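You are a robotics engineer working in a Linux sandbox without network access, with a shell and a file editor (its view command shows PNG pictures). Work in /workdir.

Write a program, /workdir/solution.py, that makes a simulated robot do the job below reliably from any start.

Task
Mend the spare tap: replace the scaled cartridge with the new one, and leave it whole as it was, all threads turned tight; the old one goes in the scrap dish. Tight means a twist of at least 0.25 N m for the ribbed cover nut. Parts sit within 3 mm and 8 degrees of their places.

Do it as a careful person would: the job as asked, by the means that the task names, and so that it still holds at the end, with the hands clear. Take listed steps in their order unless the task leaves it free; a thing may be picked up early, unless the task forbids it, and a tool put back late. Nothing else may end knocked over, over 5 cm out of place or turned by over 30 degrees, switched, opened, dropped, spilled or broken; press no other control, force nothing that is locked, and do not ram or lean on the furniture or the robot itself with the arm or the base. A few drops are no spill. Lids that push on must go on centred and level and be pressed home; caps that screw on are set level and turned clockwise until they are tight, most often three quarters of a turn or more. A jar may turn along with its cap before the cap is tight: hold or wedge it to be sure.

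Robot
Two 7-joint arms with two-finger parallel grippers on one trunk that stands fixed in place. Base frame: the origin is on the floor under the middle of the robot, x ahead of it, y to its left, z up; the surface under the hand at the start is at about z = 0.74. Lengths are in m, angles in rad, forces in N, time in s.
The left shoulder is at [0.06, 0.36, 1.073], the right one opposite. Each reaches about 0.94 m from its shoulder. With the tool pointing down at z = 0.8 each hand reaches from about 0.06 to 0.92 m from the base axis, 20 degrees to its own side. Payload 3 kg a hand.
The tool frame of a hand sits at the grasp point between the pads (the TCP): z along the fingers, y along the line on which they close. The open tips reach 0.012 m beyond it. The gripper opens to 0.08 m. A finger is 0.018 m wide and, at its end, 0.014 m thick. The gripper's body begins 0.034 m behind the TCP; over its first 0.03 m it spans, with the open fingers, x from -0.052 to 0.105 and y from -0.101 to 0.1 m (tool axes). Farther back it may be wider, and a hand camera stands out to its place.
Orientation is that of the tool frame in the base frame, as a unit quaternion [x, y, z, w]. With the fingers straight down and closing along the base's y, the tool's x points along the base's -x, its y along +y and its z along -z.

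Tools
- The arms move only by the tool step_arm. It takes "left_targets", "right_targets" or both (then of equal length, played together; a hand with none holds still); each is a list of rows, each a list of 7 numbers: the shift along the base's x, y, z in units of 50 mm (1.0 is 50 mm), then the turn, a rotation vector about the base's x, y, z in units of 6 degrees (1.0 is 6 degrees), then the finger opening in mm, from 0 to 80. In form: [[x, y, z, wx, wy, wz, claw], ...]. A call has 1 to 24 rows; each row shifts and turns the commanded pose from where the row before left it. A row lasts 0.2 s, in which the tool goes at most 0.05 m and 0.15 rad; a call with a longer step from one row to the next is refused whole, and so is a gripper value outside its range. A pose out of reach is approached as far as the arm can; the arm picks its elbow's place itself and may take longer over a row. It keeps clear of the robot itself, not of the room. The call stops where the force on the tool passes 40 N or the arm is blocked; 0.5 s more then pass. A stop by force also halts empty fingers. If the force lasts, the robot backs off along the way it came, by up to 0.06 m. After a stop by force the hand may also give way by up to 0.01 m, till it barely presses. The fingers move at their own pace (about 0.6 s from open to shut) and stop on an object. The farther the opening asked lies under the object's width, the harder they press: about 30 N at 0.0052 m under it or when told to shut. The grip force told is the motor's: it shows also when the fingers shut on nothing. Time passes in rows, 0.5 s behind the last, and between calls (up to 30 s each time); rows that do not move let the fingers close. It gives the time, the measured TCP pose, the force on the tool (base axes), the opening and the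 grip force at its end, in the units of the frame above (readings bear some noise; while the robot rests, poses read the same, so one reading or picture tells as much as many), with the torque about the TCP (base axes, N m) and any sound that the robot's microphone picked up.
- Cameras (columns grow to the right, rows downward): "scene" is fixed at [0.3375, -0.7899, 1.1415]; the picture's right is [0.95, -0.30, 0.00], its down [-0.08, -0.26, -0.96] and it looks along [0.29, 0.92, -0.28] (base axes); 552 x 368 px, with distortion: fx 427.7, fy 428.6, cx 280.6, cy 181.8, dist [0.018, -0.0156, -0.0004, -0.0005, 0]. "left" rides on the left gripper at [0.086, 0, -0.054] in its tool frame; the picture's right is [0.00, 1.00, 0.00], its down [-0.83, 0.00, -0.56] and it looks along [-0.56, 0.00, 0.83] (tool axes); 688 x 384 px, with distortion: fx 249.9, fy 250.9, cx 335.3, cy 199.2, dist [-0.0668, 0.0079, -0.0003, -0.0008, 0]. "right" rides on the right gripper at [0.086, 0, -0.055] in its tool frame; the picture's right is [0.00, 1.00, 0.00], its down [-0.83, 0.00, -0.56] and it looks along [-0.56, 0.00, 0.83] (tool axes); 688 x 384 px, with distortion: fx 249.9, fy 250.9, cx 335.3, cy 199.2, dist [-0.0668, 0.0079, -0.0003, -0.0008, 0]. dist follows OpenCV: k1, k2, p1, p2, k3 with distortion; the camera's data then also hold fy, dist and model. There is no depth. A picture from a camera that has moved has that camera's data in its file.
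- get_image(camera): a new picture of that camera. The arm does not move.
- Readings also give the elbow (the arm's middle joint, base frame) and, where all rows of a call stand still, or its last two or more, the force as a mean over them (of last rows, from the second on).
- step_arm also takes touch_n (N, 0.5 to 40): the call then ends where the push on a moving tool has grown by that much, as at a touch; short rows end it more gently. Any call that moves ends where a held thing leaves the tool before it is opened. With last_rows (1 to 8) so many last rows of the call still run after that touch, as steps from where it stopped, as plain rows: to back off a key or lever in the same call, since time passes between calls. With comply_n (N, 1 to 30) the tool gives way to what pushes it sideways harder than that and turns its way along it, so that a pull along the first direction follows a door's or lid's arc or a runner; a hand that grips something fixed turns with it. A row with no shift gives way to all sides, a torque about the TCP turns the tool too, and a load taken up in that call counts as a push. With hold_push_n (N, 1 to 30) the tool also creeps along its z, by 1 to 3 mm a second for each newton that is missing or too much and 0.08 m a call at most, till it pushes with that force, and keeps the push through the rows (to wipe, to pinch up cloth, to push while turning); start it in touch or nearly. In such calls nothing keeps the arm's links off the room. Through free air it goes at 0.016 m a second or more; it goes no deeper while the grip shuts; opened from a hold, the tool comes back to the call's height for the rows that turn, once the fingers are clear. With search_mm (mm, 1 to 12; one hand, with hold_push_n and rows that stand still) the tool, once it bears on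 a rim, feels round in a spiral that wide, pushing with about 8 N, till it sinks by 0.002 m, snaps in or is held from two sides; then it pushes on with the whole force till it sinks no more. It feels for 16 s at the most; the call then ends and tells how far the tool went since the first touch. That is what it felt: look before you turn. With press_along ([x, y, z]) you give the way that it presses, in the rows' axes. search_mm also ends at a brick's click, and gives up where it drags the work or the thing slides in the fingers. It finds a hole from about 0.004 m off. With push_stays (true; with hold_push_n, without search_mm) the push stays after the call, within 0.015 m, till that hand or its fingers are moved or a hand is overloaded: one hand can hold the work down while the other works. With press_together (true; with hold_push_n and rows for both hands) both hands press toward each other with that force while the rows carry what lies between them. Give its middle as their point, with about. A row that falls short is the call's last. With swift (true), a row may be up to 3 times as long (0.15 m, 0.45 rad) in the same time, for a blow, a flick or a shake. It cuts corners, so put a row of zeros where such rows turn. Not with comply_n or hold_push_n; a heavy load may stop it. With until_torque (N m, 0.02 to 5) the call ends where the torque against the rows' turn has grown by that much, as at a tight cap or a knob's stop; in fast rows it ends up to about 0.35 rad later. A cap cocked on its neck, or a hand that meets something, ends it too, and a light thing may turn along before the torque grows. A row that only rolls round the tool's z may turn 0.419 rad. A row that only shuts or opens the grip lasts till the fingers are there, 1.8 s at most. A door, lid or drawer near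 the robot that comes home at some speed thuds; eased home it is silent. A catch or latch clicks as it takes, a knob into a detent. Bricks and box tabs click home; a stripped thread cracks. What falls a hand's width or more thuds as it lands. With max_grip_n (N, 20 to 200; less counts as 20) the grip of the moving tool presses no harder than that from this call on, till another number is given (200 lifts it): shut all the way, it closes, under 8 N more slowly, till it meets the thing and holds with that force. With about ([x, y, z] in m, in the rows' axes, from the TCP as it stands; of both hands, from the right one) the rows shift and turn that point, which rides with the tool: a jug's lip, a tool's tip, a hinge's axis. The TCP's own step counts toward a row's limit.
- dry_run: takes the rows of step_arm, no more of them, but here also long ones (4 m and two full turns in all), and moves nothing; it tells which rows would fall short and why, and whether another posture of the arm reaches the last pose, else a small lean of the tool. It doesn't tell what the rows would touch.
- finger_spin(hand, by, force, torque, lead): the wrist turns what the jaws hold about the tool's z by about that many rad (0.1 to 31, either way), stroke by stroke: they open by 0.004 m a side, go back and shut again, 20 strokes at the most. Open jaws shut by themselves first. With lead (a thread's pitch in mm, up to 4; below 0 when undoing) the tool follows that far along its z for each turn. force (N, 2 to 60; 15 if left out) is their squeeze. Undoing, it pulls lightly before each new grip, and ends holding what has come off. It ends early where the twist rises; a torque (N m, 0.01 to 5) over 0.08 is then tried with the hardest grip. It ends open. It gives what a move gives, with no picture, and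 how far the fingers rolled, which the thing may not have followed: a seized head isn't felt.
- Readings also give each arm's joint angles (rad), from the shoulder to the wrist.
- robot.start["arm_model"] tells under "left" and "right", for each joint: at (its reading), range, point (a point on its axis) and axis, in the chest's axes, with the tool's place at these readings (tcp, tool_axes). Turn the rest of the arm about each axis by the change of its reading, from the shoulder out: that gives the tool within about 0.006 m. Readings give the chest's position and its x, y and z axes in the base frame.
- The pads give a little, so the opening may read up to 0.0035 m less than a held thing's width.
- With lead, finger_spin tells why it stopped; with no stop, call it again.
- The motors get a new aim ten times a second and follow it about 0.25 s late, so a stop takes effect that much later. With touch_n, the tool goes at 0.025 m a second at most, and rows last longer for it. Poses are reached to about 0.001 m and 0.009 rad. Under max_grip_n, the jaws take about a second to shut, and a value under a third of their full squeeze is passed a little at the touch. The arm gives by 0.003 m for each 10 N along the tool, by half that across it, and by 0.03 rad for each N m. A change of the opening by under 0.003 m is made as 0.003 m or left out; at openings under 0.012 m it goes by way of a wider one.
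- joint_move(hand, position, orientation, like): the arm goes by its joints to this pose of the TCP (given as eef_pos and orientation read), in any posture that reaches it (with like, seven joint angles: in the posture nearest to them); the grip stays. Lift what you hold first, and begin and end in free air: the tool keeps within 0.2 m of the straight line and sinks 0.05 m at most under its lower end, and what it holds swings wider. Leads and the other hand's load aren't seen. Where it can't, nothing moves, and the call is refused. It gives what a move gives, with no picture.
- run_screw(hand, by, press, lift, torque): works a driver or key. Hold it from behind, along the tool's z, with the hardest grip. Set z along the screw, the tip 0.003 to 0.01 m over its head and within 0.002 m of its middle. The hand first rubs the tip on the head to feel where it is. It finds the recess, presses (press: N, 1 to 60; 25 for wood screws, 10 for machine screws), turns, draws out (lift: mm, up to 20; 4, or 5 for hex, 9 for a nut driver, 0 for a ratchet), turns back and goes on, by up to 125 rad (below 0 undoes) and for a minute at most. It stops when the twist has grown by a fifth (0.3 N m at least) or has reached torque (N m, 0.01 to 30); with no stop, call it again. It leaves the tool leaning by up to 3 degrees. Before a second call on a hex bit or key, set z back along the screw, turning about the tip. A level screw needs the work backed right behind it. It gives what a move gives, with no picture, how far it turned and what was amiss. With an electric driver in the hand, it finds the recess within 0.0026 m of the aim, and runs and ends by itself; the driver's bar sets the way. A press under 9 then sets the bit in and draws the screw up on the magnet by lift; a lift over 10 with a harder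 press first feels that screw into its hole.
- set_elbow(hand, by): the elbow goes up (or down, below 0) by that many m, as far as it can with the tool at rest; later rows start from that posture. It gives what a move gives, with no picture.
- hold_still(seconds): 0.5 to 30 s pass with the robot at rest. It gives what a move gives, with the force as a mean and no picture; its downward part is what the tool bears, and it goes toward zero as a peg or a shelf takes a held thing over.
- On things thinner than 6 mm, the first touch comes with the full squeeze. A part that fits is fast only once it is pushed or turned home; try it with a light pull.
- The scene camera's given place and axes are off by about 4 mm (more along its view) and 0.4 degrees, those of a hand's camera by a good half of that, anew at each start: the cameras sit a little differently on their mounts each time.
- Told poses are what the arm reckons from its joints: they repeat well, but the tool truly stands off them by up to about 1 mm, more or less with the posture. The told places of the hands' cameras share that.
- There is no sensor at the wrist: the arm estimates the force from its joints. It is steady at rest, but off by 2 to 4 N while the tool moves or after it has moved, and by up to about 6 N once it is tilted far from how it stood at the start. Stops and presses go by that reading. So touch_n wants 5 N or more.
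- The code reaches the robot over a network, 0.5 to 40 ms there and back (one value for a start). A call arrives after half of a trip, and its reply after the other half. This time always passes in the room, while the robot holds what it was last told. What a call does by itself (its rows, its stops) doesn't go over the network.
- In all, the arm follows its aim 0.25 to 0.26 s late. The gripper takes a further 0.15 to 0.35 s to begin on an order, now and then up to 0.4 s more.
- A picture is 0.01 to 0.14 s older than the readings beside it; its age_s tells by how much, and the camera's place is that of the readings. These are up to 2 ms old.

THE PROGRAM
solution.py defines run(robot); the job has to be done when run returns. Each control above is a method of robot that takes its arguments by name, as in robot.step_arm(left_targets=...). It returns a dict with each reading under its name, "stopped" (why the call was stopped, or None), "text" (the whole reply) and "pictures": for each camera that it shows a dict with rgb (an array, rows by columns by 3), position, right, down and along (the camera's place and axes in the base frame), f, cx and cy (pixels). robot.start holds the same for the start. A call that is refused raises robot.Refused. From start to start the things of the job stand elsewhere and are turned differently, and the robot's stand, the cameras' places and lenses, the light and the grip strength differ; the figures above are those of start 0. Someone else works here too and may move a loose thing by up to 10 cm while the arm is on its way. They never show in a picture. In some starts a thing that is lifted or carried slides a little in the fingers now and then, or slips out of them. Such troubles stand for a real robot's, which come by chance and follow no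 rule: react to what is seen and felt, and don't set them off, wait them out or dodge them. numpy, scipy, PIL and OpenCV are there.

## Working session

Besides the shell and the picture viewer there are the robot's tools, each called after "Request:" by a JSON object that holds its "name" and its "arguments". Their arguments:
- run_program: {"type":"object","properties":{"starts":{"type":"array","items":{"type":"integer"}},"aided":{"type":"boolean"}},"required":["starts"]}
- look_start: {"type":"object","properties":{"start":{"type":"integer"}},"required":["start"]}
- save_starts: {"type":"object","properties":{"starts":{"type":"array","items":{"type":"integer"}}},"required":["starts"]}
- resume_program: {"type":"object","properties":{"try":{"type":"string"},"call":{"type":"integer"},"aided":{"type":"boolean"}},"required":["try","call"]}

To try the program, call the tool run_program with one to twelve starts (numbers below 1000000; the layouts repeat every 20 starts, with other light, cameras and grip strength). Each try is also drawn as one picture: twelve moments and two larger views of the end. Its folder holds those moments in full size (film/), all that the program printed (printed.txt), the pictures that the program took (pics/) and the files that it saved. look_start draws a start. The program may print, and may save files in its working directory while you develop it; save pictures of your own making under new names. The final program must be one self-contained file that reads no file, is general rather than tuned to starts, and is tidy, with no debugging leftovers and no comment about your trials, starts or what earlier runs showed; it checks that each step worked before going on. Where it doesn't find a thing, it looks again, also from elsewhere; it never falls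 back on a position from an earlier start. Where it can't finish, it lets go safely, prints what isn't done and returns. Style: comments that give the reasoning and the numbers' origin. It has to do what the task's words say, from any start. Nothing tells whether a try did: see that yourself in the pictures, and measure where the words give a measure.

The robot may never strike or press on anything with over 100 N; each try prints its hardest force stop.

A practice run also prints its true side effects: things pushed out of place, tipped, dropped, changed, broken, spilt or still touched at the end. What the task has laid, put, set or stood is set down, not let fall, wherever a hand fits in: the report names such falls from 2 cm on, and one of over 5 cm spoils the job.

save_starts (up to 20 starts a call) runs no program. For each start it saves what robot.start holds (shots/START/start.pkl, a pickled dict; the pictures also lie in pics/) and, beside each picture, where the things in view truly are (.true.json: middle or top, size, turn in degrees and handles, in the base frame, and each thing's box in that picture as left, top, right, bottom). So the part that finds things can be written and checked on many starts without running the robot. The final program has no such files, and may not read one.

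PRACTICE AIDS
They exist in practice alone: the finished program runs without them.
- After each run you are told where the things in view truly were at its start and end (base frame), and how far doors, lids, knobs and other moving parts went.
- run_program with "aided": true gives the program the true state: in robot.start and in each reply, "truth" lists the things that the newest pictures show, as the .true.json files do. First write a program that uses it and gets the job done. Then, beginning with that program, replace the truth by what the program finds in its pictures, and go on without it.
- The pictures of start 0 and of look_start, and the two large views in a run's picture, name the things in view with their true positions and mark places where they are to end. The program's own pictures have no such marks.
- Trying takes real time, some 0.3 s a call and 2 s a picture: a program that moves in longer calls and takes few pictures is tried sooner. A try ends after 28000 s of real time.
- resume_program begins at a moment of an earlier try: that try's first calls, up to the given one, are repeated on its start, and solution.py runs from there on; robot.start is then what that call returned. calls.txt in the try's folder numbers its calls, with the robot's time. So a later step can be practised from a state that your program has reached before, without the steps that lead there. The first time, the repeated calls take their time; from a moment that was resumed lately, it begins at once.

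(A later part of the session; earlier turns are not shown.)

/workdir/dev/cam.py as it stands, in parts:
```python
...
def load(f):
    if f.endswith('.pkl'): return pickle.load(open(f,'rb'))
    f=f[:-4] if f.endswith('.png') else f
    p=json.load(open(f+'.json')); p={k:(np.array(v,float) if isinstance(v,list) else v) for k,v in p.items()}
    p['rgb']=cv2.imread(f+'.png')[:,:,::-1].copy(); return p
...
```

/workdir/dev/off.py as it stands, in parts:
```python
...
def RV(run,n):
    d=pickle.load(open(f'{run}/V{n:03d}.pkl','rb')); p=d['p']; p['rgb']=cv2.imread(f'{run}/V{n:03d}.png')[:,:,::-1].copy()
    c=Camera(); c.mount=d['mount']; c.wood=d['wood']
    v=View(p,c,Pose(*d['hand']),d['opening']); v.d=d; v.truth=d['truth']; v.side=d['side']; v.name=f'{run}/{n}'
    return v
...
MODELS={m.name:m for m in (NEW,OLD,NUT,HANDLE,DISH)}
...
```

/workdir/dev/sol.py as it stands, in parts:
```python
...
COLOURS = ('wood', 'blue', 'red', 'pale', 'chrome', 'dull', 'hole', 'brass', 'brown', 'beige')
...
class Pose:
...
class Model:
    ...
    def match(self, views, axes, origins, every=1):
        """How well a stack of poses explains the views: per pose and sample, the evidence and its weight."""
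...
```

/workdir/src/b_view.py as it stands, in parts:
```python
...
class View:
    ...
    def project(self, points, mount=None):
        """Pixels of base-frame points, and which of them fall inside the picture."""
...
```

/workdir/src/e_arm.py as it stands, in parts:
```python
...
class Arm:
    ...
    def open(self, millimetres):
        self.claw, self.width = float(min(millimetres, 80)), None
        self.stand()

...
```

```bash
cd /workdir; N=14 dev/S 73 74 75 76 77 78 79 80; for s in 76 77; do echo; dev/K $s 290 470 40; done
```

```text
== 73 753s l0.0) The tap is mended.
 293 FAKE drop scaled cartridge at [ 390.5 -122.7 918.6 -130.6 0.3]
 298 << heard: thud
 300 !! set_down Slipped()
 364 FAKE drop new cartridge at [534.4 204.9 832.4 89.9 -0.3]
 369 !! set_down Slipped()
   c 0.6; s 0.6; s -8.8; n -5.9; wi 0.3; n 0.8; c 6.6; tw 0.62 ; c 0.6; wi 1.1; h 2.3; h 1.1; H y-179.1 ag0.80 y-89.0; 
== 74 766s y-179.3 The tap is mended.
 284 FAKE drop scaled cartridge at [ 396.5 -237.8 890.9 139.9 0.1]
 289 << heard: thud
 291 !! set_down Slipped()
 346 FAKE drop new cartridge at [ 371.1 -126.3 945.4 68.8 -0.3]
 350 << heard: thud
 385 turn_over(new cartridge)
   c 0.7; s 0.9; s -6.4; n -7.1; wi 0.4; n 1.1; c 6.8; tw 0.68 ; c 1.0; wi 1.3; h 2.5; h 0.8; h 0.8; H y-178.6 ag0.86 y-90.0; 
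== 75 797s l0.0) The tap is mended.
 285 FAKE drop scaled cartridge at [416.3 -56.5 944.7 -57.3 0. ]
 289 << heard: thud
 291 !! set_down Slipped()
 373 FAKE drop new cartridge at [519.9 110. 874.9 30.6 -0.1]
 379 << heard: thud
 382 !! set_down Slipped()
 424 turn_over(new cartridge)
   c 0.7; s 1.0; s -8.6; n -6.8; wi 3.1; n 1.1; c 6.8; tw 0.5 ; c 0.7; wi 1.0; h 2.5; h 1.2; H y-178.1 ag0.87 y-89.0; 
== 76 768s l0.0) The tap is mended.
 307 FAKE drop scaled cartridge at [403.4 -27. 945.5 -54.2 -0.2]
 311 << heard: thud
 313 !! set_down Slipped()
 377 FAKE drop new cartridge at [363.5 195.7 919.5 -68.9 -0.2]
 416 turn_over(new cartridge)
   c 0.0; s 0.2; s -6.9; n -9.1; wi 0.3; n 0.5; c 6.3; tw 0.74 ; c 0.3; wi 1.1; h 2.1; h 1.1; H y-178.9 ag0.91 y-89.0; 
== 77 806s y-179.7 The tap is mended.
 294 FAKE drop scaled cartridge at [ 387.3 -195.7 944.7 54.3 0.1]
 298 << heard: thud
 300 !! set_down Slipped()
 471 FAKE drop new cartridge at [397. -78.9 945.3 128.6 0.2]
   c 0.5; s 0.7; s -9.4; n -9.3; wi 0.4; n 0.8; c 6.4; tw 0.63 ; c 0.4; wi 0.7; h 2.1; h 1.0; H y-177.6 ag0.82 y-89.0; 
== 78 782s l0.0) The tap is mended.
 265 << stopped stopped in row 6 (left hand): the held thing left the tool [0.44, 0.0289, 0.7852]
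 265 !! lower Slipped()
 265 !! set_down Slipped()
 323 FAKE drop scaled cartridge at [545. 5.3 945.3 -88.7 0. ]
 328 !! set_down Slipped()
 419 FAKE drop new cartridge at [539.1 137.1 945.3 -47.4 0. ]
 420 << stopped stopped in row 4 (left hand): the held thing left the tool [0.5222, 0.2067, 0.896]
   c 0.9; c -9.0; s 1.0; s 1.0; s 1.1; n -9.4; wi 2.8; n 1.4; c 6.7; tw 0.85 ; c 0.8; wi 2.3; h 2.4; h 1.4; H y-179.4 ag0.90 y-89.0; 
== 79 788s l0.0) The tap is mended.
 85 << stopped stopped in row 3 (right hand): LIMIT 40 N [0.4666, 0.0239, 0.8899]
 85 !! pick Blocked()
 317 FAKE drop scaled cartridge at [446.2 6.6 945.3 90.7 0.2]
 322 !! set_down Slipped()
 415 FAKE drop new cartridge at [571.8 -14.8 945. 147. 0.1]
 418 << heard: thud
   c 1.2; s 1.3; s 1.3; s 1.3; n -6.7; wi 0.4; n 1.2; c 6.7; tw 0.48 ; c 0.7; wi 0.7; h 3.0; h 0.7; H y-177.9 ag0.83 y-90.0; 
== 80 909s l0.0) The tap is mended.
 278 FAKE drop scaled cartridge at [ 585.9 -187.7 945. 68.6 0.3]
 283 !! set_down Slipped()
 351 << stopped stopped in row 5 (right hand): the held thing left the tool [0.4776, -0.1657, 0.8709]
 351 !! set_down Slipped()
 559 FAKE drop new cartridge at [636.8 152.2 955.4 105. -0. ]
 564 << heard: thud
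 566 !! set_down Slipped()
   c 0.4; s 0.5; s -7.2; s -8.7; n -9.2; wi 0.4; n 0.3; c 6.1; tw 0.64 ; c 0.0; wi 1.2; h 1.7; h 0.5; H y-178.3 ag0.83 y-90.0; 

290 low [467 24 897 0 0] T z905 | 291 feel(scaled cartridge) -> 0.0002  | 291 plan [0,left,..]  | 303 low [467 24 887 -89 0] F z889 | 305 grip T op8.3 | 307 set_down tilt -0 | 307 FAKE drop scaled cartridge at [403 -27 945 -54 -0] | 311 << heard: thud | 313 !! set_down Slipped() | 313 !! scrap_old Slipped() | 323 low [467 24 897 0 0] F z898 | 324 feel(scaled cartridge) -> -0.0069  | 339 =[369 -27 762] y-161 l90 ag0.40 ex531 T[336 -41 760] y-70 t90 z[735 785] @V20 | 339 scrap_old() | 349 =[344 -74 740] y-72 l0 ag0.61 ex5075 T[345 -73 751] y-71.0 t0 z[740 762] @V22 | 355 =[370 -26 762] y-161 l90 ag0.39 ex469 T[336 -41 760] y-70 t90 z[735 785] @V24 | 355 seat_new() | 364 =[364 195 740] y-69 l0 ag0.81 ex988 T[365 194 774] y21.0 t0 z[740 809] @V26 | 364 plan [0,left,..]  | 374 low [363 195 803 -69 0] F z805 | 376 grip T op8.3 | 377 FAKE drop new cartridge at [363 195 919 -68 -0] | 382 !! seat_new Slipped() | 393 low [467 24 897 0 0] F z896 | 394 feel(new cartridge) -> -0.0091  | 407 =[387 201 758] y18 l90 ag0.81 ex1506 T[421 209 757] y108.0 t90 z[736 779] @V31 | 407 seat_new() | 416 =[387 200 758] y18 l90 ag0.82 ex1502 T[421 209 757] y108.0 t90 z[736 779] @V33 | 416 turn_over(new cartridge) | 416 plan [0,left,..]  | 433 low [411 208 761 -161 -15] F z762 | 437 grip T op36.7 | 438 set_down tilt 60 | 448 low [358 188 755 -134 60] T z769 | 450 seat_new() | 458 =[351 184 740] y-39 l0 ag0.77 ex967 T[353 183 774] y51.0 t0 z[740 809] @V36 | 458 plan [0,left,..] 

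291 low [468 -125 888 90 0] F z890 | 292 grip T op8.4 | 294 set_down tilt 0 | 294 FAKE drop scaled cartridge at [ 387 -195 944 54 0] | 298 << heard: thud | 300 !! set_down Slipped() | 300 !! scrap_old Slipped() | 310 low [468 -125 897 0 0] F z896 | 311 feel(scaled cartridge) -> -0.0094  | 334 =[365 -162 758] y52 l90 ag0.54 ex603 T[385 -132 756] y144.0 t90 z[731 782] @V22 | 334 scrap_old() | 342 =[338 -228 740] y-70 l0 ag0.98 ex8318 T[337 -225 751] y-70 t0 z[740 762] @V24 | 348 =[365 -162 758] y52 l90 ag0.55 ex612 T[385 -132 756] y144.0 t90 z[731 782] @V26 | 348 plan [-0,right,..]  | 363 low [379 -144 761 52 -25] T z766 | 365 scrap_old() | 372 =[340 -228 740] y-70 l0 ag0.99 ex8261 T[337 -225 751] y-70 t0 z[740 762] @V29 | 378 =[366 -162 758] y52 l90 ag0.57 ex600 T[385 -132 756] y144.0 t90 z[731 782] @V31 | 387 plan [-0,left,..]  | 401 low [379 -143 761 -127 25] F z762 | 406 grip T op33.9 | 408 set_down tilt 24 | 419 low [346 -225 750 -19 24] T z765 | 421 scrap_old() | 436 =[339 -228 740] y-71 l0 ag0.54 ex4533 T[337 -225 751] y-70 t0 z[740 762] @V34 | 446 =[372 -236 762] y160 l90 ag0.38 ex570 T[336 -223 760] y-110 t90 z[735 786] @V36 | 446 seat_new() | 455 =[377 -65 740] y114 l0 ag0.74 ex898 T[375 -62 774] y-156.0 t0 z[740 809] @V38 | 455 plan [0,right,..]  | 466 low [376 -65 803 114 0] F z801 | 470 grip T op8.4
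```

```bash
cd /workdir && dev/L 79 60 130 200; echo; dev/L 67 88 160 200; echo; dev/K 78 250 330; echo;  dev/K 80 283 520 70
```

```text
 60 inspect(new cartridge, [591.6 -22.2 765. ])
 68 candidates([V13,V14], new cartridge) -> [P([592.1 -22.2 740. ] y0.0 l0.0 ag0.65 ex877 [0.66, 0.84, 0.46]),P([591.8 -22.6 740. ] y0.0 l0.0 ag0.65 ex875 [0.67, 0.84, 0.43])] 
 68 -> P([591.9 -22.4 740. ] y141.0 l0.0 ag0.75 ex919 [0.67, 0.86, 0.72]) T[0.592, -0.02, 0.774] y-127.0 t0 z[0.74, 0.809] @V14
 68 take_off(handle)
 80 lower([467.3 22.5 888. 0.3 0. ], 8) -> False @[467.3 23.6 887.2 0.8 0.3] F[-1.3, -2.7, 3.5] T0.07 op66.0 g0.1
 84 grip(0.044) -> True @[466.8 23.7 888.3 -0.1 -0.2] F[1.4, 4.1, 1.6] T-0.11 op43.7 g35.9
 85 << stopped stopped in row 3 (right hand): LIMIT 40 N [0.4666, 0.0239, 0.8899]
 85 !! pick Blocked()
 85 !! take_off Blocked()
 87 << heard: pop
 87 set_down([[0.07384,[330. 130. 740.]],[0.07349,[370. 170. 740.]],..], -0.2291, 1)
 96 lower([369.1 130. 744.5 1.1 -0.2]) -> True @[368.6 130.1 761. 1.1 -0.5] F[0.4, -1.4, 0.6] T0.1 op42.6 g36.0
 98 take_off(handle)
 98 take_off(cover nut)
 107 lower([467.3 22.5 870. 0.3 0. ]) -> True @[467.2 23.2 879.2 0.2 0. ] F[0.0, -0.1, 0.9] T0.06 op38.7 g0.1
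 108 feel(cover nut) -> 0.0012 
 119 lower([467.3 22.5 862. 188.2 0. ], 8) -> False @[467.4 22.6 863.3 188.1 -0.1] F[-0.5, 0.1, 0.9] T0.12 op69.7 g0.0
 122 grip(0.051) -> True @[467.2 23.3 861.8 188.1 0. ] F[1.6, 2.7, 0.7] T0.01 op51.2 g36.3
 130 grip(0.051) -> True @[468.5 21.8 861.3 88.1 0.2] F[1.2, -2.4, 2.1] T0.15 op50.6 g35.9

 88 !! set_down Slipped()
 88 !! take_off Slipped()
 96 lower([ 467.7 -127.2 907.3 -0.3 0. ]) -> True @[ 467.6 -126.8 917.5 -0.3 -0. ] F[1.5, 1.1, -0.9] T0.1 op0.0 g32.9
 97 feel(handle) -> 0.0022 
 97 take_off(handle)
 108 lower([ 467.7 -127.2 890.2 -0.3 0. ], 8) -> False @[ 468. -126.8 888.7 -0.3 -0. ] F[1.5, -0.3, -1.4] T0.12 op65.6 g0.0
 112 grip(0.044) -> True @[ 467.2 -126.5 890.6 -0.1 -0.3] F[0.9, 2.7, 0.9] T0.07 op42.7 g45.0
 114 set_down([[0.07548,[ 320. -110. 740.]],[0.075,[320. -50. 740.]],..], -0.3433, 1)
 122 lower([ 359.1 -110. 744.5 -1.1 -0.3]) -> True @[ 358.6 -109.7 760.8 -1.3 -0.2] F[2.0, 1.1, -0.8] T0.16 op42.7 g45.0
 125 take_off(cover nut)
 134 << stopped stopped in row 24 (right hand): LIMIT 40 N [0.4686, -0.1263, 0.8788]
 134 lower([ 467.7 -127.2 870. -0.3 0. ]) -> True @[ 468.6 -126.3 878.8 -0.3 -0.1] F[0.8, 1.4, 0.8] T0.03 op38.6 g0.0
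 135 feel(cover nut) -> 0.0008 
 146 lower([ 467.7 -127.2 862. 174.7 0. ], 8) -> False @[ 468.4 -127.9 861.1 174.4 0.3] F[2.2, 0.5, -1.6] T0.07 op69.7 g0.0
 151 grip(0.051) -> True @[ 468.3 -125.9 862.2 174.8 -0.2] F[2.6, 4.6, -1.1] T0.21 op50.8 g44.6
 158 grip(0.051) -> True @[ 467.7 -127.6 862. 75. -0.1] F[1.8, -0.4, -2.2] T0.08 op51.0 g44.7

259 set_down tilt 0 | 265 <<  row 6 (left hand): the held thing left the tool [0, 0, 0] | 265 !! lower Slipped() | 265 !! set_down Slipped() | 265 !! take_off Slipped() | 275 low [567 23 870 0 0] F z869 | 276 feel(cover nut) -> -0.009  | 284 =[440 30 740] y0 l0 ag0.80 ex1518 T[440 30 754] y-162.0 t0 z[740 769] @V16 | 284 take_off(cover nut) | 284 scrap_old() | 296 =[412 -109 740] y103 l0 ag0.99 ex8207 T[411 -111 751] y-77.0 t0 z[740 762] @V18 | 307 low [567 23 897 0 0] T z906 | 308 feel(scaled cartridge) -> 0.001  | 308 plan [0,left,..]  | 320 low [567 23 888 -89 0] F z885 | 322 grip T op8.4 | 323 set_down tilt 0 | 323 FAKE drop scaled cartridge at [545 5 945 -88 0 ] | 328 !! set_down Slipped() | 328 !! scrap_old Slipped()

283 !! set_down Slipped() | 283 !! scrap_old Slipped() | 294 low [617 -76 897 0 0] F z898 | 295 feel(scaled cartridge) -> -0.0072  | 310 =[500 -168 758] y172 l90 ag0.58 ex631 T[467 -164 757] y-98.0 t90 z[738 777] @V20 | 310 scrap_old() | 319 =[587 -226 740] y-106 l0 ag0.84 ex7045 T[588 -224 751] y-106.0 t0 z[740 762] @V22 | 324 =[501 -168 758] y172 l90 ag0.54 ex553 T[467 -164 757] y-98.0 t90 z[738 777] @V24 | 324 plan [0,right,..]  | 342 low [477 -165 761 -7 20] F z761 | 346 grip T op36.9 | 347 set_down tilt 20 | 351 <<  row 5 (right hand): the held thing left the tool [0, -0, 0] | 351 !! set_down Slipped() | 351 !! scrap_old Slipped() | 360 low [617 -76 897 0 0] F z896 | 361 feel(scaled cartridge) -> -0.0087  |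 374 =[501 -275 758] y179 l90 ag0.51 ex575 T[468 -275 757] y-92.0 t90 z[733 781] @V29 | 374 scrap_old() | 382 =[587 -226 740] y-106 l0 ag0.84 ex7028 T[588 -224 751] y-106.0 t0 z[740 762] @V31 | 386 =[502 -276 758] y178 l90 ag0.51 ex523 T[468 -275 757] y-92.0 t90 z[733 781] @V33 | 386 plan [0,right,..]  | 402 low [476 -275 761 -2 0] F z760 | 405 grip T op35.7 | 406 set_down tilt 0 | 419 low [577 -226 751 179 0] T z781 | 421 set_down tilt -0 | 429 low [452 -201 747 171 -0] T z779 | 431 scrap_old() | 436 =[586 -226 740] y-105 l0 ag0.84 ex6986 T[588 -224 751] y-106.0 t0 z[740 762] @V36 | 449 =[431 -200 740] y-8 l0 ag0.48 ex490 T[434 -198 774] y138.0 t0 z[740 809] @V40 | 449 plan [0,right,..]  | 463 low [431 -199 803 82 0] F z801 | 465 grip F op0.0 | 467 scrap_old() | 472 =[587 -226 740] y-106 l0 ag0.84 ex7045 T[588 -224 751] y-106.0 t0 z[740 762] @V43 | 485 =[500 -157 740] y-48 l0 ag0.48 ex502 T[502 -155 774] y138.0 t0 z[740 809] @V47 | 485 plan [0,right,..]  | 501 low [499 -157 803 42 0] F z800 | 504 grip T op8.4 | 505 set_down tilt -0 | 514 low [580 -247 792 42 -0] T z806 | 516 scrap_old()
```

```bash
cd /workdir && dev/K 72 84 200; ls runs/036_start72/*.png | wc -l; python3 - <<'EOF'
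import cv2,numpy as np
d='runs/036_start72/'
ims=[cv2.imread(d+f'V{n:03d}.png') for n in (21,22,23,24)]
cv2.imwrite('v/a.png',np.vstack([np.hstack(ims[:2]),np.hstack(ims[2:])]))
EOF
```

```text
84 set_down tilt -0 | 84 FAKE drop handle at [ 489 -120 939 0 -0] | 88 << heard: thud | 90 !! set_down Slipped() | 90 !! take_off Slipped() | 100 low [518 -75 907 0 0] F z906 | 101 feel(handle) -> -0.0086  | 106 no candidates | 106 survey(0) | 143 no candidates | 143 survey(0) | 181 no candidates | 191 END tap P([518 -75 740 ] y-179 l0) left mount [ 0 -0 0 0 -0 -0] pics 33 real 172 cpu 18
34
```

View /workdir/v/a.png

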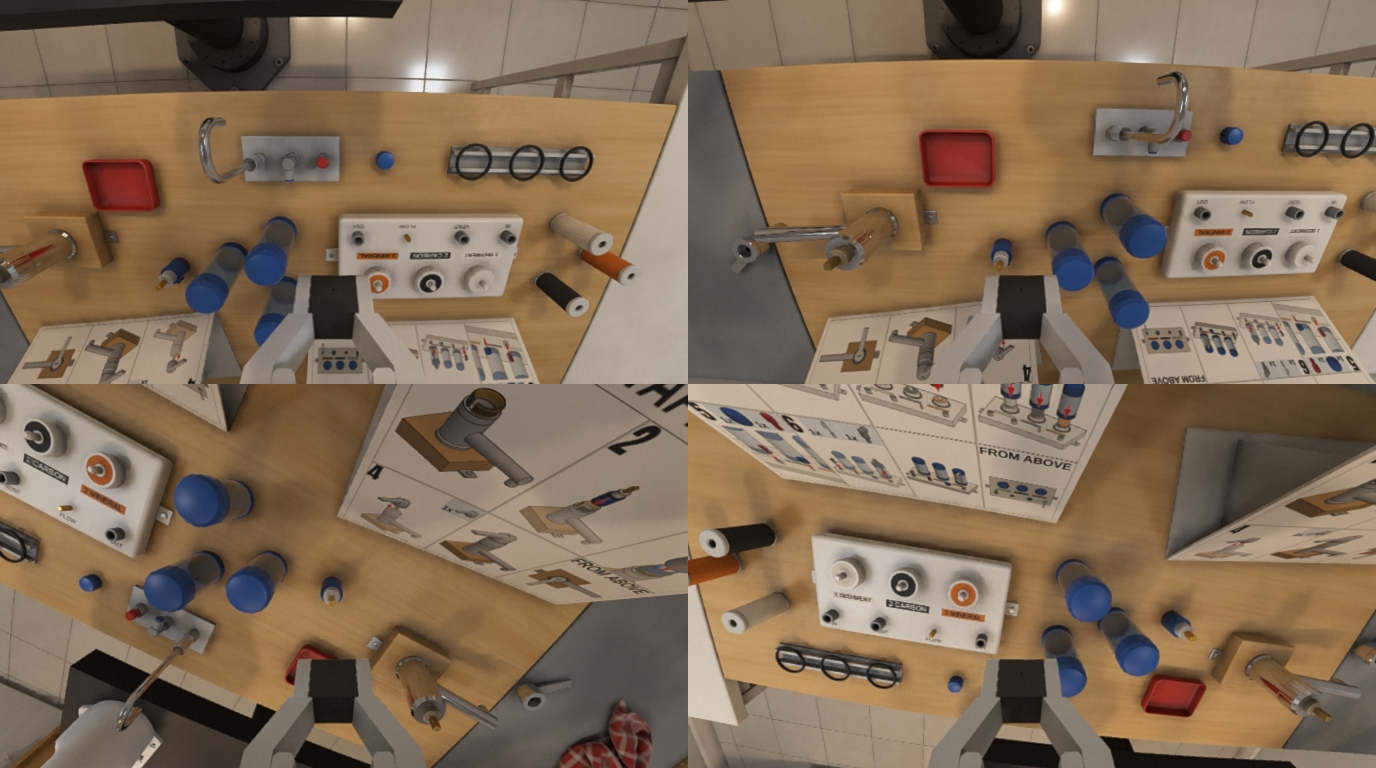

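```bash
cd /workdir && python3 - <<'EOF'
exec(open('dev/off.py').read())
from collections import defaultdict
acc=defaultdict(list)
for run in sorted(glob.glob('runs/037_start*')):
    for f in sorted(glob.glob(run+'/V*.pkl')):
        n=int(f[-7:-4]); d=pickle.load(open(f,'rb'))
        if not d['tap']: continue
        for name,q in d['parts'].items():
            m=MODELS[name]; p=Pose(*q)
            if np.linalg.norm(p.origin-d['p']['position'])>0.26 or n<12 or n%2: continue
            if name in('scaled cartridge','cover nut') and np.linalg.norm((p.origin-d['tap'][1])[:2])<0.02: continue
            if name=='new cartridge' and np.linalg.norm((p.origin-d['tap'][1])[:2])<0.02: continue
            v=RV(run,n); g,w=m.match([v],p.axes[None],p.origin[None]); uv=v.project(p@m.points)[0]
            for c in np.unique(m.colours):
                k=(m.colours==c)&(w[0]>0.5)
                if k.sum()>10:
                    u=uv[k].astype(int); acc[name,COLOURS[c]].append([np.median(x[u[:,1],u[:,0]]) for x in (v.a,v.b,v.light)])
for k,x in acc.items(): print(k,len(x),np.median(x,0).round(2))
print('wood',v.camera.wood)
EOF
```

```text
('handle', 'chrome') 46 [-0.17  0.35 -0.18]
('scrap dish', 'red') 41 [ 0.71  0.23 -0.79]
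('scaled cartridge', 'brass') 19 [ 0.05 -0.17 -0.76]
('scaled cartridge', 'brown') 23 [ 0.14 -0.02 -0.92]
('scaled cartridge', 'beige') 18 [-0.05  0.15 -0.32]
('new cartridge', 'blue') 15 [-0.3   0.71 -0.74]
('new cartridge', 'pale') 15 [-0.14  0.31 -0.02]
('new cartridge', 'brass') 15 [ 0.07 -0.5  -0.52]
('cover nut', 'chrome') 18 [-0.17  0.35 -0.29]
('cover nut', 'hole') 18 [-0.01  0.06 -1.41]
wood [ 0.3361 -0.4748  4.6187]
```

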